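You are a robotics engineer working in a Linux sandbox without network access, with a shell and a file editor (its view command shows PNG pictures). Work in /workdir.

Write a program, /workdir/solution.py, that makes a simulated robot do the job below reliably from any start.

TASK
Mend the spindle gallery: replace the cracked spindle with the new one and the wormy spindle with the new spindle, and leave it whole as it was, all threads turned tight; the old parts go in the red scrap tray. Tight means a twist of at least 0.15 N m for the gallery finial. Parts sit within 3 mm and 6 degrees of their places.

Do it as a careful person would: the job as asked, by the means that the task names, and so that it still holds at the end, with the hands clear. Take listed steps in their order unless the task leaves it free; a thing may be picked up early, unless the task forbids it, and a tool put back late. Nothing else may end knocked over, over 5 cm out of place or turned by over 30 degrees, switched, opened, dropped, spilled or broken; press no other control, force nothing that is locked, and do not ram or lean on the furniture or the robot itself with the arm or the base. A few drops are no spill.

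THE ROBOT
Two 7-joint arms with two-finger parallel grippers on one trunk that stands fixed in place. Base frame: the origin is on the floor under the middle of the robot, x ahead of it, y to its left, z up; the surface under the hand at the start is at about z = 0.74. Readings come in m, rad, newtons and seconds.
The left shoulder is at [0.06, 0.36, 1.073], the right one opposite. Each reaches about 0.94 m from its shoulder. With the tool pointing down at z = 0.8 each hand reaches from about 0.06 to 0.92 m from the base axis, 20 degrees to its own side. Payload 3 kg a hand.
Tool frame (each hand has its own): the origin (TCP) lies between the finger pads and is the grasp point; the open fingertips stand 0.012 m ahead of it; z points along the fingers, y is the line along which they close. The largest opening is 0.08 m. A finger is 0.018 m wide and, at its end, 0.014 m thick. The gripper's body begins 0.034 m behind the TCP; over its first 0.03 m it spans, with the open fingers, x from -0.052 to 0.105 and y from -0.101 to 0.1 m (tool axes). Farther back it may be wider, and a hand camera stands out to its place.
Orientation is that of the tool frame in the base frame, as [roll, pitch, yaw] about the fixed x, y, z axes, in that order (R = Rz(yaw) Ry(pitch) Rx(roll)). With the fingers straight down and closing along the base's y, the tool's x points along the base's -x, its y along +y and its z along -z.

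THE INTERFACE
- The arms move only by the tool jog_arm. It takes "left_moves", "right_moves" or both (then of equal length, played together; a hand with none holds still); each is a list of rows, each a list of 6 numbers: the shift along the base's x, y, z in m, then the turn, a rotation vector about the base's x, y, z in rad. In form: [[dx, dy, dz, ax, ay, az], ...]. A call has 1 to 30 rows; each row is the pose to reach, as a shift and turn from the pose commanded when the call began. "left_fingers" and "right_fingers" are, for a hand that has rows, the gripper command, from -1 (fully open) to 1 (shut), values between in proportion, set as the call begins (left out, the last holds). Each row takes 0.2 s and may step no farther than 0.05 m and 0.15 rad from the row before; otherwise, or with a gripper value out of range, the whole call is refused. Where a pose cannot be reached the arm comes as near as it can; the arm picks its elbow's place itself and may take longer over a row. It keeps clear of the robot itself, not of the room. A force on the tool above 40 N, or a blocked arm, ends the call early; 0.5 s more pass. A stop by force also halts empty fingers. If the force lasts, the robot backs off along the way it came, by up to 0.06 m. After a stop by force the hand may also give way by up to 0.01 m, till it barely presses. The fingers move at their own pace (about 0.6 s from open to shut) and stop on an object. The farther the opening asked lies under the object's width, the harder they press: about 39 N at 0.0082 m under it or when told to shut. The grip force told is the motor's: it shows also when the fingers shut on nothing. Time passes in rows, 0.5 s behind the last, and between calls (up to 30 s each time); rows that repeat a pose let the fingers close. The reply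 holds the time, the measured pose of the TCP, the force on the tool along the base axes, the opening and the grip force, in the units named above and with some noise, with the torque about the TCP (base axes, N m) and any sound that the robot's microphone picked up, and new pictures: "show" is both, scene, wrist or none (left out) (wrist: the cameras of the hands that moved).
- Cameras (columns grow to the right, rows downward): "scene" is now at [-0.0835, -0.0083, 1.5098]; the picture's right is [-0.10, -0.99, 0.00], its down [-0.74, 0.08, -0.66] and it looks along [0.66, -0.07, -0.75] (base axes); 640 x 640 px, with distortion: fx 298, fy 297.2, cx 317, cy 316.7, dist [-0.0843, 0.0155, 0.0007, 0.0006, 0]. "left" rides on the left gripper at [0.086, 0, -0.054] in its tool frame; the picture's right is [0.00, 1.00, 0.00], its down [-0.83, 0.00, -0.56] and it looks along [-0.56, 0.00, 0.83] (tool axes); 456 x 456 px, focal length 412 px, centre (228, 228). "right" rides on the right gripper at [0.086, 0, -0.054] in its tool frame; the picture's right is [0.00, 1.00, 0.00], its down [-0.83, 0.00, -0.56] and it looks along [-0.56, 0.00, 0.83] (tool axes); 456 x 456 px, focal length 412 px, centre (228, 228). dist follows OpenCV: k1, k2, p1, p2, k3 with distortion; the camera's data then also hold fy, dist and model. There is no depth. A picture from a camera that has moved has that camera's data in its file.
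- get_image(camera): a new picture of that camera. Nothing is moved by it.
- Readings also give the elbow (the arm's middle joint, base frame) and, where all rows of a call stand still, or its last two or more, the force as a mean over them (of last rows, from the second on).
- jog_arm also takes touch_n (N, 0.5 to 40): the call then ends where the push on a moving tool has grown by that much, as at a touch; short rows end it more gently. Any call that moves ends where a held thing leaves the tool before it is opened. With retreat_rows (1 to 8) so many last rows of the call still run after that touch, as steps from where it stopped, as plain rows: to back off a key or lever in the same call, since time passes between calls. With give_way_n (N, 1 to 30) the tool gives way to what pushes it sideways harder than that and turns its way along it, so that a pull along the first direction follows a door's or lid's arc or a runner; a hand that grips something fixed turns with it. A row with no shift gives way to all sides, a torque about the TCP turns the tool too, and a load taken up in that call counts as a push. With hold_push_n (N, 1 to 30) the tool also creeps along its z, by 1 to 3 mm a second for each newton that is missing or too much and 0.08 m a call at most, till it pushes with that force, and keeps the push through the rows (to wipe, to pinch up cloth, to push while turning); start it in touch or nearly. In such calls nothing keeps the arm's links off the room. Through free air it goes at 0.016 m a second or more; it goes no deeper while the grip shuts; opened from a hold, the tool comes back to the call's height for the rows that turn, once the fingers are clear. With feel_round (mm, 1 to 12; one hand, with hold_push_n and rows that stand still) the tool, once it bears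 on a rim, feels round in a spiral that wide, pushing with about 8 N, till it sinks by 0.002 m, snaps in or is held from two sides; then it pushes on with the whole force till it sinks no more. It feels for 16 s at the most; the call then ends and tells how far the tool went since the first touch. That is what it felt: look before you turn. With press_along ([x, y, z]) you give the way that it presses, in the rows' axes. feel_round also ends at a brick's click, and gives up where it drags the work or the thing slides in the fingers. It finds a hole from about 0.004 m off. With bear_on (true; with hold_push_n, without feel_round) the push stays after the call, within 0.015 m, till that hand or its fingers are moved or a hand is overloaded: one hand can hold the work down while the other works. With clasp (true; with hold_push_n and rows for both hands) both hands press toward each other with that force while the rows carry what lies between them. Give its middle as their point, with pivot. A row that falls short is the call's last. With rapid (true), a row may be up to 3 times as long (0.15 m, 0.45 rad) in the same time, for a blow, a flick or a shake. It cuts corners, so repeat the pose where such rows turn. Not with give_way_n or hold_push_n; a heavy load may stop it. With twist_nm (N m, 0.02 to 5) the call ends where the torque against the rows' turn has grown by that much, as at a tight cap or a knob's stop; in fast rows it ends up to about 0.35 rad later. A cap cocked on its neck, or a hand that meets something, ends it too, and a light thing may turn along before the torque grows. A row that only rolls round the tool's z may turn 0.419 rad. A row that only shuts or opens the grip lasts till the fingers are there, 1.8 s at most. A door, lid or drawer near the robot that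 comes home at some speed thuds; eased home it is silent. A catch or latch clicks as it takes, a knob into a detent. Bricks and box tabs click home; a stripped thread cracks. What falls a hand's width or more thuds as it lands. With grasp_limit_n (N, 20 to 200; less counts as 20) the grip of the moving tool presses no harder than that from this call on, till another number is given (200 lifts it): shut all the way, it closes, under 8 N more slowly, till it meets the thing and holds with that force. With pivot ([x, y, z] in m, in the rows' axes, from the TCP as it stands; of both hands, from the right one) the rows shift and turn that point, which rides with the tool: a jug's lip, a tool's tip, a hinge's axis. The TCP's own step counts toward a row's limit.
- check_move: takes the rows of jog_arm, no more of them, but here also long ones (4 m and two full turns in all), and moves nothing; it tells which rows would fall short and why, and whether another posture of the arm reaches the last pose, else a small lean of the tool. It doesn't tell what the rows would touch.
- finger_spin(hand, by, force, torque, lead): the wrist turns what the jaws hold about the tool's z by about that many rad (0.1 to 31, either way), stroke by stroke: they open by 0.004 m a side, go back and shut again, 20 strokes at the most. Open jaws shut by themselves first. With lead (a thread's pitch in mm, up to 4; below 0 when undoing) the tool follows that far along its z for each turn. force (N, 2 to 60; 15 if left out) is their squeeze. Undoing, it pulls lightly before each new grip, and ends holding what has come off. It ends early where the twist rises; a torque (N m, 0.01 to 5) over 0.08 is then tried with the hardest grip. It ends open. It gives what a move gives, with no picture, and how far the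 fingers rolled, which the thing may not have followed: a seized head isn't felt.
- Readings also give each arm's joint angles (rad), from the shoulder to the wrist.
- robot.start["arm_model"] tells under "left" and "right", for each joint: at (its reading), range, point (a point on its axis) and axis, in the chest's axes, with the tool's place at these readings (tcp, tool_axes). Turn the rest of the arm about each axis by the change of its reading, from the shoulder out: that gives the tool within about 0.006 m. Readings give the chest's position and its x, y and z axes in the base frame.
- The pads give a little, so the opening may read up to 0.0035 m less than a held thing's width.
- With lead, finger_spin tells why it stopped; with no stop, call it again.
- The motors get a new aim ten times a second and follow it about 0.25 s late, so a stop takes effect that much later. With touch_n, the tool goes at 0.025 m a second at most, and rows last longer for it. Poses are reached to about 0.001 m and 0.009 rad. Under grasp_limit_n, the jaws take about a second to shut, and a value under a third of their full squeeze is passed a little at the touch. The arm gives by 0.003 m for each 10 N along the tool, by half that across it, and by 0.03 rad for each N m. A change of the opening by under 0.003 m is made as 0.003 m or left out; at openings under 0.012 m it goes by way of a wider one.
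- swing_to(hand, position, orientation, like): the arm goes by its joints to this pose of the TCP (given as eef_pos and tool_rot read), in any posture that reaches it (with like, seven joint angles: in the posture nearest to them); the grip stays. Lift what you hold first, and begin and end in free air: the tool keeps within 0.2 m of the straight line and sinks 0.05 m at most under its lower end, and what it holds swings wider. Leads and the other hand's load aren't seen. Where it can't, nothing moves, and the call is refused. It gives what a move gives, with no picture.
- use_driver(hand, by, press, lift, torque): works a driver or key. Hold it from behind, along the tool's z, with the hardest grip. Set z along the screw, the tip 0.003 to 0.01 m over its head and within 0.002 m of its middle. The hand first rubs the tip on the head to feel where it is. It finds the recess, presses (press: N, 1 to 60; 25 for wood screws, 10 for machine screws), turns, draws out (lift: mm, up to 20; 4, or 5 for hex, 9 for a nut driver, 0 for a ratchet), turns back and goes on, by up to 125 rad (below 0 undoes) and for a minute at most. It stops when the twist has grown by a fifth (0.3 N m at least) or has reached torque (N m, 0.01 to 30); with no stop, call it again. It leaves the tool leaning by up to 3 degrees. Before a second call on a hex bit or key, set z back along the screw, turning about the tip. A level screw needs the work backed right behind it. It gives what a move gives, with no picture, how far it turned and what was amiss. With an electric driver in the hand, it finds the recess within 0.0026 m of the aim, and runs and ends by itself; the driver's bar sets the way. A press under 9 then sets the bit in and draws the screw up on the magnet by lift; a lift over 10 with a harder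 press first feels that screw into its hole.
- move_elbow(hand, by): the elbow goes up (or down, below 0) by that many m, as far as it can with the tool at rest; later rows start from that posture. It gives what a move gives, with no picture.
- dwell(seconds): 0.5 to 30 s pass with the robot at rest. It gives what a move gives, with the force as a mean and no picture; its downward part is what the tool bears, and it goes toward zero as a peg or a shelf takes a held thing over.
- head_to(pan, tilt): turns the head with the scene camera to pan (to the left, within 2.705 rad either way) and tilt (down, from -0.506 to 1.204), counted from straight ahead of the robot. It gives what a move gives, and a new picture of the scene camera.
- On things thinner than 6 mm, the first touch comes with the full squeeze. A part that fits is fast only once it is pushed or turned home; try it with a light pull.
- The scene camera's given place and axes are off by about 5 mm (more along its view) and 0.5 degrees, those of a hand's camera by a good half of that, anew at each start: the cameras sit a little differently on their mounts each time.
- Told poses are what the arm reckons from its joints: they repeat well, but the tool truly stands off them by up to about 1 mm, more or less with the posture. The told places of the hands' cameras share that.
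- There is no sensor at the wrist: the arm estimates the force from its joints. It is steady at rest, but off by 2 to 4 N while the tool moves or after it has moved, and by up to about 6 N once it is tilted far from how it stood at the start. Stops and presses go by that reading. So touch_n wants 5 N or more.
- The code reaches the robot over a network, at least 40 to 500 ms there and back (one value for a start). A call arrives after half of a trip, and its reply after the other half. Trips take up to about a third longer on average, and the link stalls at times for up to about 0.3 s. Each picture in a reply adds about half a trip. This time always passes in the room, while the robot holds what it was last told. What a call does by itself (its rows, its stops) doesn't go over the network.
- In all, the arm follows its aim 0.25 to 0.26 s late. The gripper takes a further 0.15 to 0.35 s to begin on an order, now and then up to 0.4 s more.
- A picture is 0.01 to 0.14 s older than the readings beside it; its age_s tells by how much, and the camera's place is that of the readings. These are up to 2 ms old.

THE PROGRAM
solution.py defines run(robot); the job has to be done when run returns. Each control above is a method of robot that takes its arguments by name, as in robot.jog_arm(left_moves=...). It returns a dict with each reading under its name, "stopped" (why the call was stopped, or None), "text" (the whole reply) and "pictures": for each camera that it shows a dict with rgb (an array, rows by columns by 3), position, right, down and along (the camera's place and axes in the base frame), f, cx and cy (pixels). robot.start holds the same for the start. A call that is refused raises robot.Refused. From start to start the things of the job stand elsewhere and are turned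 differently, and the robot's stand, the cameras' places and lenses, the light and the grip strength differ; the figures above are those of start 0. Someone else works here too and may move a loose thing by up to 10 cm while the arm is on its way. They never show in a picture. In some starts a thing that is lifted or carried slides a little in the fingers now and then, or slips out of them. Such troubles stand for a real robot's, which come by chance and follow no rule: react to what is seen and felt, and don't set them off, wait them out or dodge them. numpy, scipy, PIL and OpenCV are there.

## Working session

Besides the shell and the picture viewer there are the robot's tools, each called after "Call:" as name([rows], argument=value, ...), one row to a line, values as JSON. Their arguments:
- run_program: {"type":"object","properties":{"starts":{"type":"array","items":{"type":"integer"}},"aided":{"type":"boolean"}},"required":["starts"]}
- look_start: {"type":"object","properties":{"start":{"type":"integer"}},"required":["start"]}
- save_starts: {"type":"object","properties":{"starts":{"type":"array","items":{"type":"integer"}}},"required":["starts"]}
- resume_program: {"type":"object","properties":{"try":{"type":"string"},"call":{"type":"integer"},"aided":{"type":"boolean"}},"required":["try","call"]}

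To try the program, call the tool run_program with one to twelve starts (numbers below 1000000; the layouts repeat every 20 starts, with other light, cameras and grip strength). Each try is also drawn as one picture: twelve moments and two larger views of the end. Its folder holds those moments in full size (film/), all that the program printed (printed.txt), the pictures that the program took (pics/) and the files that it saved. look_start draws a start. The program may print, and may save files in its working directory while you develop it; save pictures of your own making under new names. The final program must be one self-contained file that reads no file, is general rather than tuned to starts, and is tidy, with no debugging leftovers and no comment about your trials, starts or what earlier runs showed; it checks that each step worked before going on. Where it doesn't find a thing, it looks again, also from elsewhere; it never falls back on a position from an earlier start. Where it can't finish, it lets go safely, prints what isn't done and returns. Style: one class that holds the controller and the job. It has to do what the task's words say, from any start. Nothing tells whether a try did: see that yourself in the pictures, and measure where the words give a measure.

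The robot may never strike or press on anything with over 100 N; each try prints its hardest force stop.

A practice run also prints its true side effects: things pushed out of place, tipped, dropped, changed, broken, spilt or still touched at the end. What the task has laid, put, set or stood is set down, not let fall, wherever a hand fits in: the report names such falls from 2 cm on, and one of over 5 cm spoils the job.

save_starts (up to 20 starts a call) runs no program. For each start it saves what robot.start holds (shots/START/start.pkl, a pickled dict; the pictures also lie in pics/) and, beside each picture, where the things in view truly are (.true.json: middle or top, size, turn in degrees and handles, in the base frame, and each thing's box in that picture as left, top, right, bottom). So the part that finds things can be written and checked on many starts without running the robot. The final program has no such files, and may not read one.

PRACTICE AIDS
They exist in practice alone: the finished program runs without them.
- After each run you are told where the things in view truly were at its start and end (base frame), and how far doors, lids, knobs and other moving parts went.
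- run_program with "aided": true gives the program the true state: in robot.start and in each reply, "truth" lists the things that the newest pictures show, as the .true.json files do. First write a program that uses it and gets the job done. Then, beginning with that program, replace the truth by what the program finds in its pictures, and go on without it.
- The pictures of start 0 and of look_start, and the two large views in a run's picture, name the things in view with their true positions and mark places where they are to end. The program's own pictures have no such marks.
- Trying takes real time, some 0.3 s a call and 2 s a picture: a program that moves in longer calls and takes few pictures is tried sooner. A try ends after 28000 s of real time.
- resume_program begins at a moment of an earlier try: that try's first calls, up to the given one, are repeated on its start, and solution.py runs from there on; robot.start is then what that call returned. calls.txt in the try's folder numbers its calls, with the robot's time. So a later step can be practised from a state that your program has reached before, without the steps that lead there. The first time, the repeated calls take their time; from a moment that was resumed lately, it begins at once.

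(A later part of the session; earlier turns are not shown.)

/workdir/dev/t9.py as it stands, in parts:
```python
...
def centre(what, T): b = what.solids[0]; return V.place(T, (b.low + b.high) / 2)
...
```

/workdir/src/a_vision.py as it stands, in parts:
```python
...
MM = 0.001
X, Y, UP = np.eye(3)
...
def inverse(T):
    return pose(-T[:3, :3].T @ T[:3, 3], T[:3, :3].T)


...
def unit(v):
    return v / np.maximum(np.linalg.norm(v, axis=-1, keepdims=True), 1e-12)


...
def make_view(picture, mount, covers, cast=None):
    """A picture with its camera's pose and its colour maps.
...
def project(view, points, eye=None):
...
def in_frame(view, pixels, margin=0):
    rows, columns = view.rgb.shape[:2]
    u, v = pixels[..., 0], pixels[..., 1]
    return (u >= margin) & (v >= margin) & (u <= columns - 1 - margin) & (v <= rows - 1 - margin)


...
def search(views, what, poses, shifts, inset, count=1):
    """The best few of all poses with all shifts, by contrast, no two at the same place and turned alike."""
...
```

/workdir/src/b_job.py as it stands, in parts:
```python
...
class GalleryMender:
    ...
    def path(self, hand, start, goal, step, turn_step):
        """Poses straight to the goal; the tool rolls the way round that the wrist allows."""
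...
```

```bash
cd /workdir && cat src/a_vision.py
```

```text
"""Mends the spindle gallery: swaps its cracked and its wormy spindle for the new ones.

One hand unscrews the finial and holds the top rail aside while the other changes the spindles.
Things are found by their colour and outline, and measured by fitting their shapes to the edges
in the pictures. Shapes are given in mm; everything else is in m and rad.
"""
import itertools
from contextlib import suppress
from types import SimpleNamespace as NS

import cv2
import numpy as np
from scipy.ndimage import gaussian_filter1d
from scipy.spatial.transform import Rotation

MM = 0.001
X, Y, UP = np.eye(3)


# ---------------------------------------------------------------- poses

def turn(vector):
    return Rotation.from_rotvec(vector).as_matrix()


def pose(p=(0, 0, 0), R=None):
    T = np.eye(4)
    T[:3, 3] = p
    if R is not None:
        T[:3, :3] = R
    return T


def nudge(T, d):
    """T shifted by d[:3] and turned by d[3:], both in its own axes."""
    return T @ pose(d[:3], turn(d[3:]))


def place(T, points):
    return np.asarray(points, float) @ T[:3, :3].T + T[:3, 3]


def inverse(T):
    return pose(-T[:3, :3].T @ T[:3, 3], T[:3, :3].T)


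def raised(T, height):
    return pose(UP * height) @ T


def apart(A, B):
    return float(np.linalg.norm(A[:3, 3] - B[:3, 3]))


def heading(T):
    return float(np.arctan2(T[1, 0], T[0, 0]))


def tilt(T):
    return float(np.arccos(np.clip(T[2, 2], -1, 1)))


def unit(v):
    return v / np.maximum(np.linalg.norm(v, axis=-1, keepdims=True), 1e-12)


def lattice(span, step, axes=(X, Y)):
    """Shifts on a square grid that reaches span along each of the axes, both ways."""
    line = np.arange(-round(span / step), round(span / step) + 1) * step
    return np.array(list(itertools.product(line, repeat=len(axes)))) @ np.array(axes)


def turned(T, angles, axis=UP):
    """Copies of pose T, turned on the spot by each of the angles."""
    return [pose(T[:3, 3], turn(axis * angle) @ T[:3, :3]) for angle in angles]


# ---------------------------------------------------------------- shapes

def box(size, z, at=(0, 0)):
    low = np.array([at[0] - size[0] / 2, at[1] - size[1] / 2, z[0]]) * MM
    high = np.array([at[0] + size[0] / 2, at[1] + size[1] / 2, z[1]]) * MM
    return NS(kind='box', low=low, high=high)


def lathe(profile, at=(0, 0), lift=0):
    """A turned solid; the profile lists (height, radius) from the bottom up."""
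    z, r = np.array(profile, float).T * MM
    z, at = z + lift * MM, np.array(at) * MM
    return NS(kind='lathe', z=z, r=r, at=at, low=np.r_[at - r.max(), z[0]], high=np.r_[at + r.max(), z[-1]])


def bore(radius, z, at=(0, 0)):
    return NS(kind='bore', r=radius * MM, z=z * MM, at=np.array(at) * MM)


def thing(tint, shapes, trim=(), screens=(), inset=1.5):
    """shapes have the tint, from inset within their outline on; trim is of another colour; screens only hide edges."""
    return NS(tint=tint, shapes=[*shapes, *trim], tinted=len(shapes), inset=inset * MM,
              solids=[s for s in (*shapes, *trim, *screens) if s.kind != 'bore'])


def hidden(solids, points, eye, skin=0.15 * MM):
    """Which points have one of the solids between them and the eye."""
    way = eye - points
    way[np.abs(way) < 1e-9] = 1e-9
    out = np.zeros(len(points), bool)
    for s in solids:
        a, b = (s.low + skin - points) / way, (s.high - skin - points) / way
        enter = np.maximum(np.minimum(a, b).max(1), 0)
        leave = np.minimum(np.maximum(a, b).min(1), 1)
        hit = np.flatnonzero((enter < leave) & ~out)
        if s.kind == 'lathe' and len(hit):
            t = np.linspace(enter[hit], leave[hit], 40, axis=1)
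            q = points[hit, None] + t[..., None] * way[hit, None]
            radius = np.linalg.norm(q[..., :2] - s.at, axis=2)
            hit = hit[(radius < np.interp(q[..., 2], s.z, s.r) - skin).any(1)]
        out[hit] = True
    return out


def ring(at, radius, z, gap):
    angle = np.linspace(0, 2 * np.pi, int(np.clip(2 * np.pi * radius / gap, 12, 64)), endpoint=False)
    out = np.c_[np.cos(angle), np.sin(angle), 0 * angle]
    return np.r_[at, z] + radius * out, np.cross(UP, out), out


def outline(s, eye, gap):
    """Yields (points, tangents, outward directions, is-silhouette) for the edges of a shape."""
    if s.kind == 'bore':
        points, tangents, out = ring(s.at, s.r, s.z, gap / 2)
        if eye[2] > s.z:
            yield points, tangents, -out, np.ones(len(points), bool)
    elif s.kind == 'box':
        axes = np.eye(3)
        for k, i, j in ((0, 1, 2), (1, 2, 0), (2, 0, 1)):
            count = max(2, int((s.high[k] - s.low[k]) / gap / 2))
            along = np.linspace(s.low[k], s.high[k], count + 2)[1:-1]
            for (si, ci), (sj, cj) in itertools.product(((-1, s.low[i]), (1, s.high[i])),
                                                        ((-1, s.low[j]), (1, s.high[j]))):
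                faces = int(si * (eye[i] - ci) > 0) + int(sj * (eye[j] - cj) > 0)
                if faces:
                    yield (np.outer(along, axes[k]) + ci * axes[i] + cj * axes[j], np.tile(axes[k], (count, 1)),
                           np.tile(si * axes[i] + sj * axes[j], (count, 1)), np.full(count, faces == 1))
    else:
        z, r = np.r_[s.z[0], s.z, s.z[-1]], np.r_[0, s.r, 0]
        slope = unit(np.c_[np.diff(r), np.diff(z)])
        e = eye[:2] - s.at
        far, bearing = np.linalg.norm(e) + 1e-9, np.arctan2(e[1], e[0])
        for i, (dr, dz) in enumerate(slope):
            if i:
                points, tangents, out = ring(s.at, r[i], z[i], gap)
                normals = [b * out - a * UP for a, b in slope[i - 1:i + 1]]
                faces = sum(((n * (eye - points)).sum(1) > 0).astype(int) for n in normals)
                bend = slope[i - 1, 0] * dz - slope[i - 1, 1] * dr
                keep = ((faces == 1) & (bend > 0)) | ((faces == 2) & (bend > 0.6))
                yield points[keep], tangents[keep], (normals[0] + normals[1])[keep], faces[keep] == 1
            cosine = (r[i] + (eye[2] - z[i]) * dr / dz) / far if dz > 0.1 else 1.0
            count = round((z[i + 1] - z[i]) / gap)
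            if abs(cosine) < 1 and count:
                share = (np.arange(count) + 0.5) / count
                for angle in (bearing + np.arccos(cosine), bearing - np.arccos(cosine)):
                    out = np.array([np.cos(angle), np.sin(angle), 0])
                    step = (r[i + 1] - r[i]) * out + (z[i + 1] - z[i]) * UP
                    yield (np.r_[s.at, z[i]] + r[i] * out + np.outer(share, step), np.tile(unit(step), (count, 1)),
                           np.tile(dz * out - dr * UP, (count, 1)), np.ones(count, bool))


# ---------------------------------------------------------------- the things of the job

SPINDLE_PROFILE = [(-11.2, 2.75), (-9.3, 4.5), (0, 4.5), (0, 9.45), (7.8, 9.45), (10.4, 6.1), (15.2, 8.1),
                   (19.8, 6.1), (32.1, 10.45), (41.6, 10.5), (65.8, 5.85), (71.2, 8.15), (76, 6), (79.3, 9.5),
                   (87.6, 9.5), (87.6, 4.05), (96.2, 4.05), (98.5, 2.1)]
FINIAL_PROFILE = [(0, 13.1), (10.3, 13.1), (13.2, 7.5), (17.5, 9.3), (25, 7.1), (30, 0.2)]
POST_PROFILE = [(44, 11), (48.6, 7.85), (62.2, 12.2), (84, 7.85), (90.6, 11)]

# Places in the gallery's own axes: x across it, away from the robot, y along it, z up from its underside.
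SLOTS = (-102, -52, 52, 102)
POSTS = (-152, 0, 152)
TABLE_Z, SLOT_Z, RAIL_Z, FINIAL_Z = -12, 22, 117, 124
STAND_HOLES, STAND_Z = (-30, 30), 24

BOARD = [box((90, 389), (TABLE_Z, 0))] + [box((14, 33), (0, 16.5), (x, y)) for x in (-30, 30) for y in (-168, 168)]
FRAME = [box((44, 340), (0, SLOT_Z))] + [
    part for xy in ((0, y) for y in POSTS)
    for part in (box((25.2, 25.2), (22, 44), xy), lathe(POST_PROFILE, xy), box((25, 25), (90.6, 109.8), xy))]
STUD = lathe([(109.8, 2.9), (129, 2.9), (130, 2)])
PINS = [lathe([(109.8, 4), (120, 4), (122.5, 2.2)], (0, y)) for y in POSTS if y]


def rail_shapes(z):
    """The rail's bar and its holes, with its middle at that height."""
    return [box((34, 340), (z - 7, z + 7))], [bore(5, z + 7, (0, y)) for y in SLOTS + POSTS if y]


def gallery(slots=SLOTS, rail=True, finial=True):
    """The gallery with spindles in these slots, and with or without its rail and finial."""
    spindles = [lathe(SPINDLE_PROFILE, (0, y), SLOT_Z) for y in slots]
    holes = [bore(4.9, SLOT_Z, (0, y)) for y in SLOTS if y not in slots]
    if not rail:
        return thing('teal', FRAME, [STUD, *PINS, *holes, *spindles], BOARD)
    bar, rail_holes = rail_shapes(RAIL_Z)
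    top = lathe(FINIAL_PROFILE, lift=FINIAL_Z) if finial else STUD
    return thing('teal', FRAME + bar, [top, *rail_holes], BOARD + spindles)


def stand(holes=STAND_HOLES):
    """The stand with spindles in these holes."""
    return thing('wood', [box((50, 120), (0, STAND_Z))] + [lathe(SPINDLE_PROFILE, (0, y), STAND_Z) for y in holes],
                 [bore(4.9, STAND_Z, (0, y)) for y in STAND_HOLES if y not in holes])


SPINDLE = thing('wood', [lathe(SPINDLE_PROFILE)])
PALE_SPINDLE = thing('pale', SPINDLE.shapes)
SPINDLE_AREA = 2100  # in square mm: what a spindle that lies on a surface hides of it
FINIAL = thing('gold', [lathe(FINIAL_PROFILE)])
RAIL = thing('teal', *rail_shapes(0))
TRAY = thing('red', [box((133, 188), (0, 34.5))], inset=4)
TRAY_FLOOR = 4
TRAY_WALLS = [box((135, 190), (0, TRAY_FLOOR))] + [
    wall for k in (-1, 1) for wall in (box((3, 190), (0, 35), (66 * k, 0)), box((135, 3), (0, 35), (0, 93.5 * k)))]


# ---------------------------------------------------------------- pictures

def ramp(value, low, high):
    return np.clip((value - low) / (high - low), 0, 1)


def make_view(picture, mount, covers, cast=None):
    """A picture with its camera's pose and its colour maps.

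    covers are (solids, pose) that block the sight. cast is about the hue in which this camera shows grey; without
    it, the picture has to be a wide one, which is mostly grey.
    """
    told = pose(picture['position'], Rotation.from_matrix(
        np.c_[picture['right'], picture['down'], picture['along']]).as_matrix())
    rgb = cv2.GaussianBlur(np.asarray(picture['rgb'], np.float32), (0, 0), 0.6)
    level = np.log(cv2.GaussianBlur(rgb, (0, 0), 0.7) + 8)
    hue = level[..., :2] - level[..., 1:]
    cast = np.median(hue, (0, 1)) if cast is None else cast
    hue -= np.median(np.vstack([hue[np.abs(hue - cast).max(2) < 0.15], cast]), 0)
    reddish, yellowish = hue[..., 0], hue[..., 1]
    red, gold = ramp(reddish - yellowish, 0.2, 0.5), ramp(yellowish, 0.4, 0.6) * ramp(reddish, -0.2, 0.0)
    wood = ramp(yellowish, 0.07, 0.18) * ramp(reddish, -0.15, 0.0) * (1 - red) * (1 - gold)
    tints = dict(teal=ramp(-reddish, 0.1, 0.4), red=red, gold=gold, plain=1 - ramp(np.abs(hue).max(2), 0.1, 0.2),
                 wood=wood, pale=wood * (1 - ramp(reddish + yellowish, 0.4, 0.48)))
    return NS(rgb=rgb, tints=tints, told=told, eye=nudge(told, mount), covers=list(covers), cast=cast,
              focal=np.array([picture['f'], picture.get('fy', picture['f'])]),
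              centre=np.array([picture['cx'], picture['cy']]), dist=picture.get('dist'))


def tinted(view, tint):
    """The view with one of its colour maps in place of the picture, which leaves few edges to mistake."""
    return NS(**{**vars(view), 'rgb': np.dstack([view.tints[tint] * 200] * 3).astype(np.float32)})


def project(view, points, eye=None):
    q = place(inverse(view.eye if eye is None else eye), points)
    depth = np.maximum(q[..., 2], 1e-4)
    x, y = np.clip(q[..., 0] / depth, -2, 2), np.clip(q[..., 1] / depth, -2, 2)
    if view.dist is not None:
        k1, k2, p1, p2, k3 = view.dist
        r2 = x * x + y * y
        gain = 1 + r2 * (k1 + r2 * (k2 + r2 * k3))
        x, y = (x * gain + 2 * p1 * x * y + p2 * (r2 + 2 * x * x), y * gain + 2 * p2 * x * y + p1 * (r2 + 2 * y * y))
    return np.stack([x, y], -1) * view.focal + view.centre


def in_frame(view, pixels, margin=0):
    rows, columns = view.rgb.shape[:2]
    u, v = pixels[..., 0], pixels[..., 1]
    return (u >= margin) & (v >= margin) & (u <= columns - 1 - margin) & (v <= rows - 1 - margin)


def sample(image, pixels):
    flat = np.asarray(pixels, np.float32).reshape(-1, 2)
    padded = np.zeros((len(flat) // 1000 + 1, 1000, 2), np.float32)
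    padded.reshape(-1, 2)[:len(flat)] = flat
    values = cv2.remap(image, padded, None, cv2.INTER_LINEAR, borderMode=cv2.BORDER_REPLICATE)
    return values.reshape(-1, *image.shape[2:])[:len(flat)].reshape(*pixels.shape[:-1], *image.shape[2:])


def behind(view, points, things, skin=0.15 * MM):
    """Which points lie behind one of the things, which are (solids, pose)."""
    out = np.zeros(len(points), bool)
    for solids, T in things:
        out |= hidden(solids, place(inverse(T), points), place(inverse(T), view.eye[:3, 3]), skin)
    return out


def in_sight(view, points):
    return in_frame(view, project(view, points), 3) & ~behind(view, points, view.covers)


def covered(view, things):
    """The view, with these things blocking the sight as well."""
    return NS(**{**vars(view), 'covers': view.covers + list(things)})


def pixel_size(view, T):
    return max(apart(view.eye, T), 0.1) / view.focal[0]


def trace(view, what, T, spacing=3.0):
    """The visible edge points of a thing at pose T, with their pixels and outward normals there."""
    eye = place(inverse(T), view.eye[:3, 3])
    parts = [(*edge, np.full(len(edge[0]), i < what.tinted)) for i, s in enumerate(what.shapes)
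             for edge in outline(s, eye, spacing * pixel_size(view, T))]
    nothing = (*np.empty((3, 0, 3)), *np.empty((2, 0), bool))
    points, tangents, outward, silhouette, coloured = (np.concatenate(c) for c in zip(nothing, *parts))
    keep = np.flatnonzero(in_sight(view, place(T, points)))
    keep = keep[~hidden(what.solids, points[keep], eye)]
    points = points[keep]
    pixels = project(view, place(T, points))
    along = unit(project(view, place(T, points + 1e-4 * tangents[keep])) - pixels)
    normals = np.c_[along[:, 1], -along[:, 0]]
    out = project(view, place(T, points + 1e-4 * outward[keep])) - pixels
    normals *= np.where((normals * out).sum(1) < 0, -1, 1)[:, None]
    return NS(points=points, pixels=pixels, normals=normals, silhouette=silhouette[keep], tinted=coloured[keep])


def contrast(view, what, T, shifts, inset):
    """For each shift of pose T: how far the thing's tint lies just inside its outline and not just outside."""
    marks = trace(view, what, T, 5.0)
    rim = np.flatnonzero(marks.silhouette & marks.tinted)
    if len(rim) < 8:
        return np.zeros(len(shifts))
    rim = rim[np.linspace(0, len(rim) - 1, min(len(rim), 70)).astype(int)]
    pixels = project(view, place(T, marks.points[rim]) + shifts[:, None])
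    out = max(1.5, inset / pixel_size(view, T)) * marks.normals[rim]
    tint = view.tints[what.tint]
    return ((sample(tint, pixels - out) - sample(tint, pixels + out)) * in_frame(view, pixels)).mean(1)


def search(views, what, poses, shifts, inset, count=1):
    """The best few of all poses with all shifts, by contrast, no two at the same place and turned alike."""
    scores = np.array([sum(contrast(view, what, T, shifts, inset) for view in views) for T in poses])
    found = []
    for _ in range(count):
        i, j = np.unravel_index(scores.argmax(), scores.shape)
        found.append(pose(shifts[j]) @ poses[i])
        alike = [np.trace(T[:3, :3].T @ poses[i][:3, :3]) > 2.5 for T in poses]
        scores[np.ix_(alike, np.linalg.norm(shifts - shifts[j], axis=1) < 4 * inset)] = -np.inf
    return found


def find_edges(view, marks, reach):
    """For each mark, how far along its normal the clearest edge within reach lies, and how sure that is."""
    steps = np.arange(-reach - 2, reach + 2.01, 0.5)
    along = marks.normals[:, ::-1] * [-1, 1]
    lines = marks.pixels[:, None] + steps[None, :, None] * marks.normals[:, None]
    colours = sum(sample(view.rgb, lines + k * along[:, None]) for k in (-1, 0, 1)) / 3
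    slope = np.linalg.norm(gaussian_filter1d(colours, 1.4, axis=1, order=1, mode='nearest'), axis=2) * 2
    clarity = slope / (np.linalg.norm(colours, axis=2).mean(1, keepdims=True) + 40)
    peak = (slope >= np.roll(slope, 1, 1)) & (slope > np.roll(slope, -1, 1)) & (np.abs(steps) <= reach)
    score = peak * clarity / (clarity + 0.04) * np.exp(-0.5 * (steps / reach) ** 2)
    best = np.clip(score.argmax(1), 1, len(steps) - 2)
    rows = np.arange(len(best))
    a, b, c = (slope[rows, best + k] for k in (-1, 0, 1))
    offset = steps[best] + 0.5 * np.clip((a - c) / np.minimum(2 * (a - 2 * b + c), -1e-6), -0.5, 0.5)
    return offset, peak[rows, best] * ramp(clarity[rows, best], 0.008, 0.038)


def fit(views, what, T, spread, reach=6, axes=None, mount=None):
    """Refines pose T so that the thing's edges lie on those in the pictures, up to reach pixels away.

    spread is how far the pose may be off, along and about its own axes or those of the pose axes. With
    a mount, the camera's offset from its told place is refined too. support is the share of the outline
    that was found.
    """
    axes = T if axes is None else axes
    rest = inverse(axes) @ T
    spread, x = np.maximum(spread, 1e-6), np.zeros(6)
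    if mount is not None:
        spread, x = np.r_[spread, [3 * MM] * 3, [0.006] * 3], np.r_[x, mount]
    for reach in np.geomspace(reach, 2, 4 + int(reach / 2)).round():
        found = []
        for view in views:
            if mount is not None:
                view.eye = nudge(view.told, x[6:])
            marks = trace(view, what, nudge(axes, x[:6]) @ rest)
            if marks.silhouette.sum() >= 6:
                offset, sure = find_edges(view, marks, reach)
                found.append((view, marks, marks.pixels + offset[:, None] * marks.normals, sure))
        if not found:
            return NS(T=T, support=0.0, contrast=0.0, mount=mount)

        def misses(x):
            at = nudge(axes, x[:6]) @ rest
            return np.concatenate([
                ((project(v, place(at, m.points), None if mount is None else nudge(v.told, x[6:])) - seen)
                 * m.normals).sum(1) for v, m, seen, _ in found])

        sure, miss = np.concatenate([f[3] for f in found]), misses(x)
        J = np.stack([(misses(x + 1e-5 * e) - miss) / 1e-5 for e in np.eye(len(x))], 1) * spread
        step = np.zeros(len(x))
        for scale in np.geomspace(reach / 2, max(0.6, reach / 6), 6):
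            weight = sure / (1 + ((miss + J @ step) / scale) ** 2) ** 2 / 4
            step = -np.linalg.solve(J.T @ (J * weight[:, None]) + np.eye(len(x)), J.T @ (weight * miss) + x / spread)
        x = x + step * spread
    good = (np.abs(miss + J @ step) < 1.0) & (sure > 0.3)
    T = nudge(axes, x[:6]) @ rest
    return NS(T=T, support=float(good[np.concatenate([f[1].silhouette for f in found])].mean()), mount=x[6:],
              contrast=float(np.mean([contrast(f[0], what, T, np.zeros((1, 3)), what.inset) for f in found])))


def merit(found):
    return found.support * found.contrast


def gaps(points, obstacles):
    """How far each point is from the nearest of the obstacles, which are (solids, pose)."""
    gap = np.full(len(points), np.inf)
    for solids, T in obstacles:
        local = place(inverse(T), points)
        for s in solids:
            x, y, z = (local - np.clip(local, s.low, s.high)).T
            if s.kind == 'lathe':
                x, y = np.maximum(np.hypot(*(local[:, :2] - s.at).T) - s.r.max(), 0), 0
            gap = np.minimum(gap, np.sqrt(x * x + y * y + z * z))
    return gap


def locate(view, what, guess, span, angles=(0,), spread=(5 * MM, 5 * MM, 0, 0, 0, 0.05), avoid=()):
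    """The best fit of a thing that stands level within span of the guess, turned by one of the angles."""
    step = np.clip(span / 30, 3 * MM, 8 * MM)
    shifts = lattice(span, step)
    shifts = shifts[gaps(guess[:3, 3] + shifts, avoid) > 0.02]
    pitch = abs(angles[1] - angles[0]) if len(angles) > 1 else 0.0
    fits = []
    for T in search([view], what, turned(guess, angles), shifts, 4 * MM, count=3):
        finer = turned(T, np.unique(np.linspace(-0.6, 0.6, 7) * pitch))
        T, = search([view], what, finer, lattice(1.5 * step, step / 4), 2 * MM)
        fits.append(fit([view], what, T, spread, reach=np.clip(3 * MM / pixel_size(view, T), 2, 6)))
    return max(fits, key=merit)


def strays(views, tint, points, alike):
    """The points that show the tint in two views and lack it in none. Known things alike in tint do not count."""
    def shows(view, points):
        pixels = project(view, points)
        return in_frame(view, pixels) & (sample(view.tints[tint], pixels) > 0.5)

    points = points[sum(shows(view, points) for view in views) >= 2]
    for view in views:
        lacking = np.flatnonzero(~shows(view, points))
        points = np.delete(points, lacking[in_sight(view, points[lacking])], 0)
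    seen = [shows(view, points) & in_sight(view, points) for view in views]
    apart_from_known = sum(mask & ~behind(view, points + 0.3 * unit(points - view.eye[:3, 3]), alike, -2 * MM)
                           for mask, view in zip(seen, views))
    return points[(apart_from_known >= 1) & (apart_from_known + sum(seen) >= 4)]


def rods(points, length, radius):
    """Yields the middle and direction of straight runs among the points, the fullest first."""
    dice = np.random.default_rng(0)
    while len(points) >= 8:
        a, b = points[dice.integers(len(points), size=(2, 300))]
        off = points - (a + b)[:, None] / 2
        along = (off * unit(b - a)[:, None]).sum(2)
        near = (np.abs(along) < length / 2) & ((off ** 2).sum(2) - along ** 2 < radius ** 2)
        best = near[near.sum(1).argmax()]
        if best.sum() < 8:
            return
        run, points = points[best], points[~best]
        yield run.mean(0), np.linalg.svd(run - run.mean(0), full_matrices=False)[2][0]


def lying(way):
    """The rotation that points z that way and keeps y level, with x pointing downward."""
    return turn(UP * np.arctan2(way[1], way[0])) @ turn(Y * np.arccos(np.clip(way[2], -1, 1)))


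def fit_along(views, what, centre, way):
    """The best fit of a thing that lies with its middle near the centre and its length about along the way."""
    body = what.solids[0]
    size, middle = body.high - body.low, (body.high + body.low) / 2
    along = lattice(size.max() / 2, size.max() / 40, [way])
    shifts = (along[:, None] + lattice(0.3 * np.median(size), 3 * MM, lying(way).T[:2])).reshape(-1, 3)
    if what is RAIL:
        turns = [[lying(way) @ turn(UP * roll) @ np.array([Y, UP, X]).T] for roll in np.arange(6) * np.pi / 6]
    elif what is FINIAL:
        turns = [[turn(UP * yaw) @ turn(Y * tip) for yaw in np.arange(12 if tip else 1) * np.pi / 6]
                 for tip in (0.0, 0.8, 1.5, 2.0)]
        shifts = lattice(6 * MM, 2 * MM, np.eye(3))
    else:
        turns = [[lying(way)], [lying(-way)]]
    maps, spread, fits = [tinted(view, what.tint) for view in views], np.repeat([5 * MM, 0.15], 3), []
    for choice in turns:
        T, = search(views, what, [pose(centre - R @ middle, R) for R in choice], shifts, 2.5 * MM)
        T = fit(maps, what, T, spread, 8, T @ pose(middle)).T
        fits.append(fit(views, what, T, spread / 2, 4, T @ pose(middle)))
    found = max(fits, key=merit)
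    return NS(**vars(found), centre=place(found.T, middle), way=found.T[:3, size.argmax()])


def find_fallen(views, what, points, possible, support):
    """The pose of a thing that lies any way among these points, with its middle at a possible place, or None."""
    size, fits = what.solids[0].high - what.solids[0].low, []
    for centre, way in itertools.islice(rods(points[possible(points)], size.max(), 0.6 * np.median(size)), 6):
        steep = what is not FINIAL and abs(way[2]) > 0.75
        found = max((fit_along(views, what, centre, along) for along in ([way, UP] if steep else [way])), key=merit)
        for _ in range(3):
            again = fit_along(views, what, found.centre, found.way) if 0.08 < merit(found) < 0.45 else found
            if merit(again) < merit(found) + 0.005:
                break
            found = again
        if found.support > support and found.contrast > 0.25 and possible(found.centre[None])[0]:
            fits.append(found)
            if merit(found) > 0.45:
                break
    return max(fits, key=merit).T if fits else None


def blemishes(view, T):
    """Of the side of a spindle that faces the camera: the share that is dark, and the longest dark mark."""
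    eye = place(inverse(T), view.eye[:3, 3])
    z, angle = np.meshgrid(np.arange(22, 64, 0.5) * MM, np.arctan2(eye[1], eye[0]) + np.linspace(-0.9, 0.9, 33),
                           indexing='ij')
    radius = np.interp(z, SPINDLE.shapes[0].z, SPINDLE.shapes[0].r)
    points = np.stack([radius * np.cos(angle), radius * np.sin(angle), z], -1)
    shade = np.pad(sample(view.rgb, project(view, place(T, points))).sum(2), 8, 'edge')
    dark = (shade < 0.62 * cv2.morphologyEx(shade, cv2.MORPH_CLOSE, np.ones((15, 15), np.uint8)))[8:-8, 8:-8]
    stats = cv2.connectedComponentsWithStats(dark.astype(np.uint8))[2]
    return NS(share=float(dark.mean()), length=stats[1:, cv2.CC_STAT_HEIGHT].max(initial=0) * 0.5 * MM)
```

```bash
cd /workdir && python - <<'E'
import glob,re,numpy as np
for f in sorted(glob.glob('runs/*/log.txt')):
    L=open(f).read().split('\n')
    base=None; out=[]
    for i,l in enumerate(L):
        m=re.search(r'base \[([^\]]*)\]',l)
        if m and base is None and ' pic ' in l: base=np.array(eval('['+m.group(1)+']'))
        if l.strip().startswith('DROP'): out.append('INJ')
        m=re.search(r'XX \w+ the (.*?) slipped',l)
        if m and base is not None:
            name=m.group(1); key={'top rail':'top rail','finial':'finial'}.get(name)
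            pos=None
            if key:
                for l2 in L[i:i+200]:
                    m2=re.search(key+r' \[([^\]]*)\] y(-?\d+) t(-?\d+)',l2)
                    if m2: pos=(np.round(np.array(eval('['+m2.group(1)+']'))-base*[1,1,0],3).tolist(),m2.group(2),m2.group(3)); break
            else:
                for l2 in L[i:i+200]:
                    m2=re.search(r'< find <\[([^\]]*)\]',l2)
                    if m2: pos=np.round(np.array(m2.group(1).split(),float)-base*[1,1,0],3).tolist(); break
            out.append(f'{name[:8]} {pos}')
    if out and int(f[5:8])>=20: print(f[5:-8],' | '.join(out))
E
```

```text
020_start60 INJ | top rail ([-0.013, -0.34, 0.762], '-91', '5') | INJ | top rail ([-0.003, -0.509, 0.747], '-90', '0') | INJ | finial ([-0.11, 0.054, 0.751], '-69', '115')
020_start61 INJ | finial ([-0.141, 0.034, 0.755], '-105', '0') | INJ | new spin [-0.061, 0.125, 0.754]
020_start63 INJ | cracked  [-0.09, 0.089, 0.748] | INJ | INJ | wormy sp [-0.042, -0.038, 0.761]
020_start64 INJ | top rail ([0.003, -0.424, 0.747], '-82', '0') | INJ | new spin [-0.114, 0.071, 0.752] | INJ | top rail ([-0.071, -0.093, 0.757], '-86', '90')
020_start67 INJ | INJ | new spin [-0.068, 0.164, 0.752]
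020_start68 INJ | cracked  [-0.104, 0.07, 0.752] | INJ | new spin [-0.149, 0.047, 0.753] | new spin [-0.139, 0.046, 0.753]
020_start69 INJ | finial ([-0.25, 0.007, 0.755], '173', '0') | INJ | top rail ([0.016, -0.515, 0.747], '-83', '0') | INJ | finial ([-0.207, -0.003, 0.751], '41', '115')
020_start70 INJ | finial ([-0.042, 0.01, 0.767], '-7', '0') | INJ | new spin [-0.083, 0.133, 0.749] | INJ | top rail ([-0.091, -0.276, 0.774], '-75', '9')
021_start33 top rail ([-0.006, -0.504, 0.747], '-92', '0')
021_start51 top rail ([0.0, 0.0, 0.869], '-90', '0') | top rail ([-0.024, -0.446, 0.747], '-88', '180')
021_start65 top rail ([-0.001, -0.079, 0.886], '-89', '3')
022_start39 INJ | INJ | new spin [-0.084, 0.119, 0.753] | new spin [-0.216, 0.246, 0.753] | INJ | top rail ([-0.044, -0.417, 0.747], '-93', '0')
022_start60 INJ | top rail ([-0.001, -0.344, 0.762], '-76', '5') | INJ | top rail ([-0.003, -0.516, 0.747], '-89', '0') | INJ | finial ([-0.087, 0.047, 0.751], '-49', '115')
022_start61 INJ | finial ([-0.139, 0.04, 0.755], '-120', '0') | INJ | top rail ([-0.077, -0.001, 0.747], '-88', '0') | INJ | finial ([-0.115, 0.026, 0.755], '-153', '0')
022_start62 INJ | top rail ([-0.085, -0.28, 0.747], '-95', '0') | INJ | wormy sp [-0.094, -0.076, 0.755] | INJ | finial ([-0.087, 0.033, 0.755], '-88', '0')
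022_start63 INJ | cracked  [-0.041, 0.089, 0.762] | INJ | INJ | wormy sp [-0.043, -0.038, 0.759]
022_start64 INJ | top rail ([-0.004, -0.411, 0.747], '-91', '0') | INJ | new spin [-0.175, 0.09, 0.752] | INJ | top rail ([-0.076, -0.092, 0.747], '-83', '180')
022_start65 INJ | finial ([-0.164, 0.003, 0.751], '-94', '115')
022_start67 INJ | INJ | wormy sp None | INJ | top rail ([-0.105, -0.038, 0.757], '-92', '90')
022_start68 INJ | cracked  [-0.106, 0.075, 0.752] | INJ | new spin [-0.119, 0.103, 0.75] | INJ | wormy sp [-0.18, -0.173, 0.757]
022_start71 INJ | cracked  [-0.077, 0.046, 0.751] | INJ | wormy sp [-0.161, -0.174, 0.755] | INJ | new spin [-0.105, 0.052, 0.752]
023_start41 INJ | INJ | wormy sp [-0.034, -0.048, 0.761]
023_start44 INJ | cracked  [0.0, 0.102, 0.774] | INJ | wormy sp None
023_start47 INJ | cracked  [-0.1, 0.071, 0.752] | INJ | wormy sp [-0.077, -0.058, 0.75]
023_start49 INJ | cracked  [-0.055, 0.09, 0.75] | INJ | wormy sp [-0.119, -0.021, 0.758]
023_start51 INJ | cracked  [-0.05, 0.13, 0.757] | INJ | wormy sp [-0.059, -0.04, 0.752]
023_start53 INJ | cracked  [0.0, 0.103, 0.774] | INJ | wormy sp [-0.088, -0.023, 0.789]
023_start55 INJ | cracked  [-0.039, 0.076, 0.763] | INJ | wormy sp [-0.181, -0.033, 0.751]
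023_start58 INJ | cracked  [-0.097, 0.077, 0.752] | INJ | wormy sp [-0.056, -0.05, 0.75]
023_start62 INJ | cracked  [-0.074, 0.137, 0.751] | cracked  [-0.066, 0.124, 0.751] | INJ | wormy sp None
023_start66 INJ | cracked  [-0.064, 0.087, 0.751] | INJ | wormy sp [-0.121, -0.034, 0.751]
024_start73 top rail ([-0.001, 0.0, 0.869], '-90', '0')
024_start74 finial ([-0.141, 0.046, 0.751], '-16', '115') | finial ([-0.161, 0.021, 0.753], '145', '90') | finial ([-0.158, 0.025, 0.751], '122', '115')
024_start76 top rail ([0.001, -0.044, 0.888], '-90', '2')
024_start78 top rail ([0.0, -0.548, 0.747], '-90', '0')
024_start79 top rail ([-0.001, -0.385, 0.747], '-93', '0')
030_start60 INJ | finial ([-0.141, 0.041, 0.755], '-128', '0') | INJ | finial ([-0.214, 0.061, 0.751], '-91', '115')
030_start61 INJ | finial ([-0.08, 0.079, 0.751], '-138', '115')
030_start63 INJ | finial ([-0.074, -0.111, 0.755], '-13', '0') | INJ | finial ([-0.116, -0.158, 0.755], '55', '0')
030_start66 INJ | finial ([-0.142, 0.001, 0.755], '-127', '0') | INJ | finial ([-0.076, 0.002, 0.751], '51', '115')
030_start72 INJ | finial ([-0.143, 0.0, 0.755], '-121', '0') | INJ | finial ([-0.074, -0.003, 0.755], '164', '0')
030_start74 INJ | finial ([-0.143, 0.0, 0.755], '63', '0') | INJ
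030_start75 INJ | finial ([-0.11, -0.001, 0.755], '-85', '0') | INJ | finial ([-0.065, 0.004, 0.755], '-64', '0')
030_start79 INJ | finial ([-0.14, 0.02, 0.755], '-114', '0') | INJ | finial ([-0.061, 0.013, 0.755], '-175', '0')
031_start82 new spin [-0.182, 0.192, 0.769]
031_start85 top rail ([-0.001, -0.549, 0.747], '-90', '0') | top rail ([0.008, -0.551, 0.747], '-95', '0') | top rail ([0.004, -0.551, 0.747], '-89', '0')
032_start25 INJ | finial ([-0.196, 0.052, 0.751], '-25', '115')
032_start45 INJ | finial ([-0.175, 0.006, 0.751], '59', '115')
032_start61 INJ | finial ([-0.138, 0.041, 0.755], '-121', '0')
032_start65 INJ | top rail ([0.001, -0.55, 0.747], '-90', '0') | INJ | finial ([-0.105, 0.006, 0.751], '108', '115')
032_start82 INJ | top rail ([-0.013, -0.412, 0.747], '-90', '0') | INJ | finial ([-0.2, 0.071, 0.755], '40', '0')
032_start85 INJ | top rail ([-0.001, -0.55, 0.747], '-90', '0') | INJ | finial ([-0.14, 0.044, 0.755], '-121', '0')
032_start88 INJ | top rail ([0.0, -0.55, 0.747], '-86', '0') | INJ | finial ([-0.063, 0.009, 0.755], '-96', '0')
032_start89 INJ | finial ([-0.096, 0.0, 0.755], '-144', '0')
037_start110 top rail ([0.001, 0.0, 0.869], '-90', '0')
037_start116 new spin [-0.032, 0.112, 0.767]
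038_start110 new spin [-0.155, 0.19, 0.765]
041_start145 top rail ([-0.007, -0.551, 0.747], '-90', '0')
041_start149 top rail ([0.001, -0.001, 0.869], '-90', '0') | top rail ([0.109, -0.044, 0.747], '-90', '180')
041_start155 top rail ([0.006, -0.55, 0.747], '-89', '0')
046_start162 top rail ([-0.018, -0.368, 0.747], '-89', '0')
```

```bash
cd /workdir && python - <<'E'
import cv2,glob,numpy as np
ims=[]
fs=[sorted(glob.glob(d+'/pics/*scene.png'))[2] for d in sorted(glob.glob('runs/04[67]_*'))]
for f in fs[:20]:
    im=cv2.imread(f)[90:350,190:490]
    cv2.putText(im,f.split('/')[1][4:],(3,14),0,0.5,(0,255,255),1)
    ims.append(im)
cv2.imwrite('/tmp/leaf.png',np.vstack([np.hstack(ims[i:i+5]) for i in range(0,20,5)]))
E
```

```text
(no output)
```

View /tmp/leaf.png

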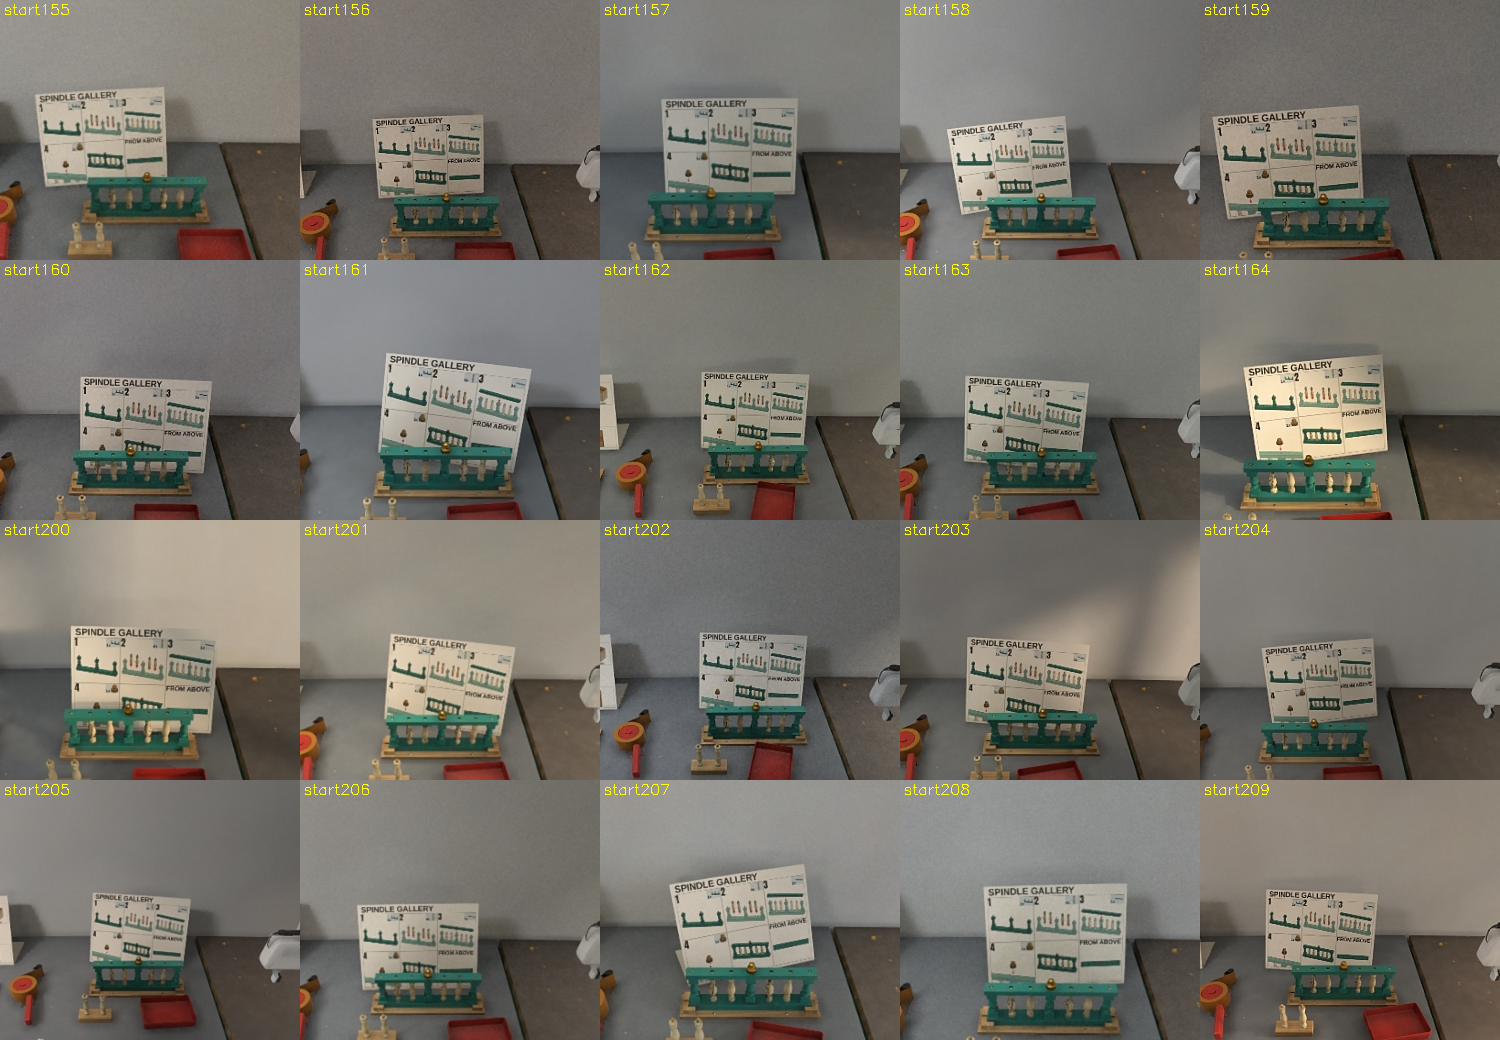

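```bash
cd /workdir && cat runs/047_start204/pics/194_right.json; echo; cat dev/base.py | head -40; python - <<'E'
import json,cv2,numpy as np,sys
sys.path.insert(0,'src')
from a_vision import *
def load(f,mount=np.zeros(6)):
    d=json.load(open(f+'.json')); d['rgb']=cv2.imread(f+'.png')[...,::-1]
    return make_view(d,mount,[],np.zeros(2)),d
P='runs/047_start204/pics/'
import re
m=[l for l in open('runs/048_start204/log.txt') if '< mount' in l]; print(m)
mount=np.array(re.search(r'\[([^\]]*)\]',m[1]).group(1).split(),float)
names=['190_right','192_right','194_right','196_right','172_right']
V=[load(P+n,mount) for n in names]
sift=cv2.SIFT_create()
K=[sift.detectAndCompute(cv2.cvtColor(np.ascontiguousarray(d['rgb']),cv2.COLOR_RGB2GRAY),None) for v,d in V]
pts=[]
for i in range(5):
  for j in range(i):
    ms=[a for a,b in cv2.BFMatcher().knnMatch(K[i][1],K[j][1],k=2) if a.distance<0.75*b.distance]
    Ps=[np.array([[v.focal[0],0,v.centre[0]],[0,v.focal[1],v.centre[1]],[0,0,1]])@inverse(v.eye)[:3] for v,_ in (V[i],V[j])]
    a=np.array([K[i][0][x.queryIdx].pt for x in ms]);b=np.array([K[j][0][x.trainIdx].pt for x in ms])
    if len(a)<2: continue
    Xh=cv2.triangulatePoints(Ps[0],Ps[1],a.T,b.T);p=(Xh[:3]/Xh[3]).T
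    e=np.linalg.norm(project(V[i][0],p)-a,axis=1)
    pts+=list(p[(e<1.2)&(p[:,0]>0.8)&(p[:,2]>0.75)])
pts=np.array(pts);print(len(pts))
keep=np.ones(len(pts),bool)
for t in (0.02,0.01,0.005,0.003,0.002):
    c=pts[keep].mean(0);n=np.linalg.svd(pts[keep]-c)[2][2];keep=np.abs((pts-c)@n)<t
n*=np.sign(n[2]);print(keep.sum(),c,n,'slope',np.degrees(np.arccos(n[2])),'yaw',np.degrees(np.arctan2(-n[1],-n[0])))
w=unit(np.cross(UP,-n));u=np.cross(n,w); u*=np.sign(u[2]); print(w,u)
foot=c-u*(c[2]-0.74)/u[2]; foot=foot+w*((np.array([0.886,0.025,0.74])-foot)@w); print('foot',foot, 'dist to centre', np.linalg.norm(foot[:2]-[0.886,0.025]))
a,b=np.meshgrid(np.arange(230,-230,-0.5)*MM,np.arange(330,-20,-0.5)*MM)
G=foot+a[...,None]*w+b[...,None]*u
import glob
best=[]
for f in sorted(glob.glob(P+'*.png')):
    if 'scene' in f or '000' in f: continue
    v,d=load(f[:-4],mount if 'right' in f else np.array(re.search(r'\[([^\]]*)\]',m[0]).group(1).split(),float))
    best.append((in_frame(v,project(v,G[::20,::20])).mean(),f))
print(sorted(best)[-5:])
acc=np.zeros((*a.shape,3));cnt=np.zeros(a.shape)
for v,d in V[:4]:
    px=project(v,G);ok=in_frame(v,px)&(px[...,1]<350)
    acc+=cv2.remap(np.ascontiguousarray(d['rgb']),px.astype(np.float32),None,cv2.INTER_LINEAR)*ok[...,None];cnt+=ok
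im=(acc/np.maximum(cnt,1)[...,None])[...,::-1].astype(np.uint8).copy()
v,d=load(P+'007_scene');px=project(v,G);im2=cv2.remap(np.ascontiguousarray(d['rgb']),px.astype(np.float32),None,cv2.INTER_LINEAR)[...,::-1]
im[cnt==0]=im2[cnt==0]
for k in range(-200,201,50):
    cv2.line(im,(int((230-k)*2),680),(int((230-k)*2),700),(0,255,255));cv2.putText(im,str(k),(int((230-k)*2),690),0,0.4,(0,255,255))
for k in range(0,331,50):
    cv2.line(im,(0,int((330-k)*2)),(20,int((330-k)*2)),(0,255,255));cv2.putText(im,str(k),(0,int((330-k)*2)),0,0.4,(0,255,255))
cv2.imwrite('/tmp/rect.png',im)
E
```

```text
{"position": [0.5326, -0.0204, 1.0776], "right": [0.0021, 1.0, -0.0015], "down": [0.7665, -0.0007, 0.6423], "along": [0.6423, -0.0026, -0.7665], "f": 411.6, "cx": 228.0, "cy": 228.0, "age_s": 0.046}
import numpy as np, cv2, pickle
from scipy.spatial.transform import Rotation as Rot

def tool_R(yaw=0.0, lean=0.0):
    """fingers down; yaw 0: camera on the robot's side; lean>0 tips the fingers away from the camera side"""
    R0 = np.diag([-1.0, 1.0, -1.0])
    return Rot.from_euler('z', yaw).as_matrix() @ Rot.from_euler('y', -lean).as_matrix() @ R0

class Ctl:
    def __init__(self, robot):
        self.robot = robot
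        self.last = robot.start
    def pos(self, h): return np.array(self.last[h + '_eef_pos'], float)
    def rot(self, h): return Rot.from_euler('xyz', self.last[h + '_tool_rot']).as_matrix()
    def call(self, name, **kw):
        r = getattr(self.robot, name)(**kw)
        if 'left_eef_pos' in r: self.last = r
        return r
    def say(self, h, tag=''):
        r = self.last
        print(tag, 't', r['time'], h, r[h+'_eef_pos'], r[h+'_tool_rot'], 'F', r[h+'_ft_force'], 'T', r[h+'_torque'], 'open', r[h+'_opening'], r[h+'_gripper_force'], 'stop', r['stopped'])
    def move(self, h, p=None, R=None, step=0.04, astep=0.13, fingers=None, hold=0, **kw):
        p0, R0 = self.pos(h), self.rot(h)
        d = np.zeros(3) if p is None else np.array(p) - p0
        a = np.zeros(3) if R is None else Rot.from_matrix(R @ R0.T).as_rotvec()
        n = int(max(1, np.ceil(np.linalg.norm(d) / step), np.ceil(np.linalg.norm(a) / astep)))
        if n + hold > 30:
            self.move(h, p0 + d / 2, Rot.from_rotvec(a / 2).as_matrix() @ R0, step, astep, fingers, **kw)
            if self.last['stopped']: return self.last
            return self.move(h, p, R, step, astep, fingers, hold, **kw)
        rows = [[float(v) for v in np.r_[d, a] * min(1, (i + 1) / n)] for i in range(n + hold)]
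        kw[h + '_moves'] = rows
        if fingers is not None: kw[h + '_fingers'] = fingers
        return self.call('jog_arm', **kw)
    def pic(self, cam):
        return self.robot.get_image(camera=cam)['pictures'][cam]
    def view(self, h, target, dist, yaw, lean):
        R = tool_R(yaw, lean)
        along = R @ np.array([-0.561, 0, 0.828])
        p = np.array(target) - dist * along - R @ np.array([0.086, 0, -0.054])
['  < mount [-0.0002  0.0018 -0.0027 -0.0055  0.0047 -0.0006] <[0.6189 0.0447 0.7522] h0.1 t0.0>\n', '  < mount [-0.0006  0.0008  0.0051 -0.0015  0.0003  0.0029] <[0.6205 0.0451 0.7522] h0.0 t0.0>\n']
466
311 [ 0.87883902 -0.0383575   0.85484433] [-0.85353617 -0.17747726  0.48987532] slope 60.66761299823505 yaw 11.746234821101844
[-0.20357741  0.97905885  0.        ] [0.47961677 0.09972755 0.8717925 ]
foot [0.80332612 0.00780948 0.74      ] dist to centre 0.08444219620454946
[(np.float64(0.753416149068323), 'runs/047_start204/pics/050_right.png'), (np.float64(0.7807453416149068), 'runs/047_start204/pics/010_left.png'), (np.float64(0.7913043478260869), 'runs/047_start204/pics/018_left.png'), (np.float64(0.7962732919254658), 'runs/047_start204/pics/023_left.png'), (np.float64(0.7968944099378882), 'runs/047_start204/pics/053_right.png')]
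```

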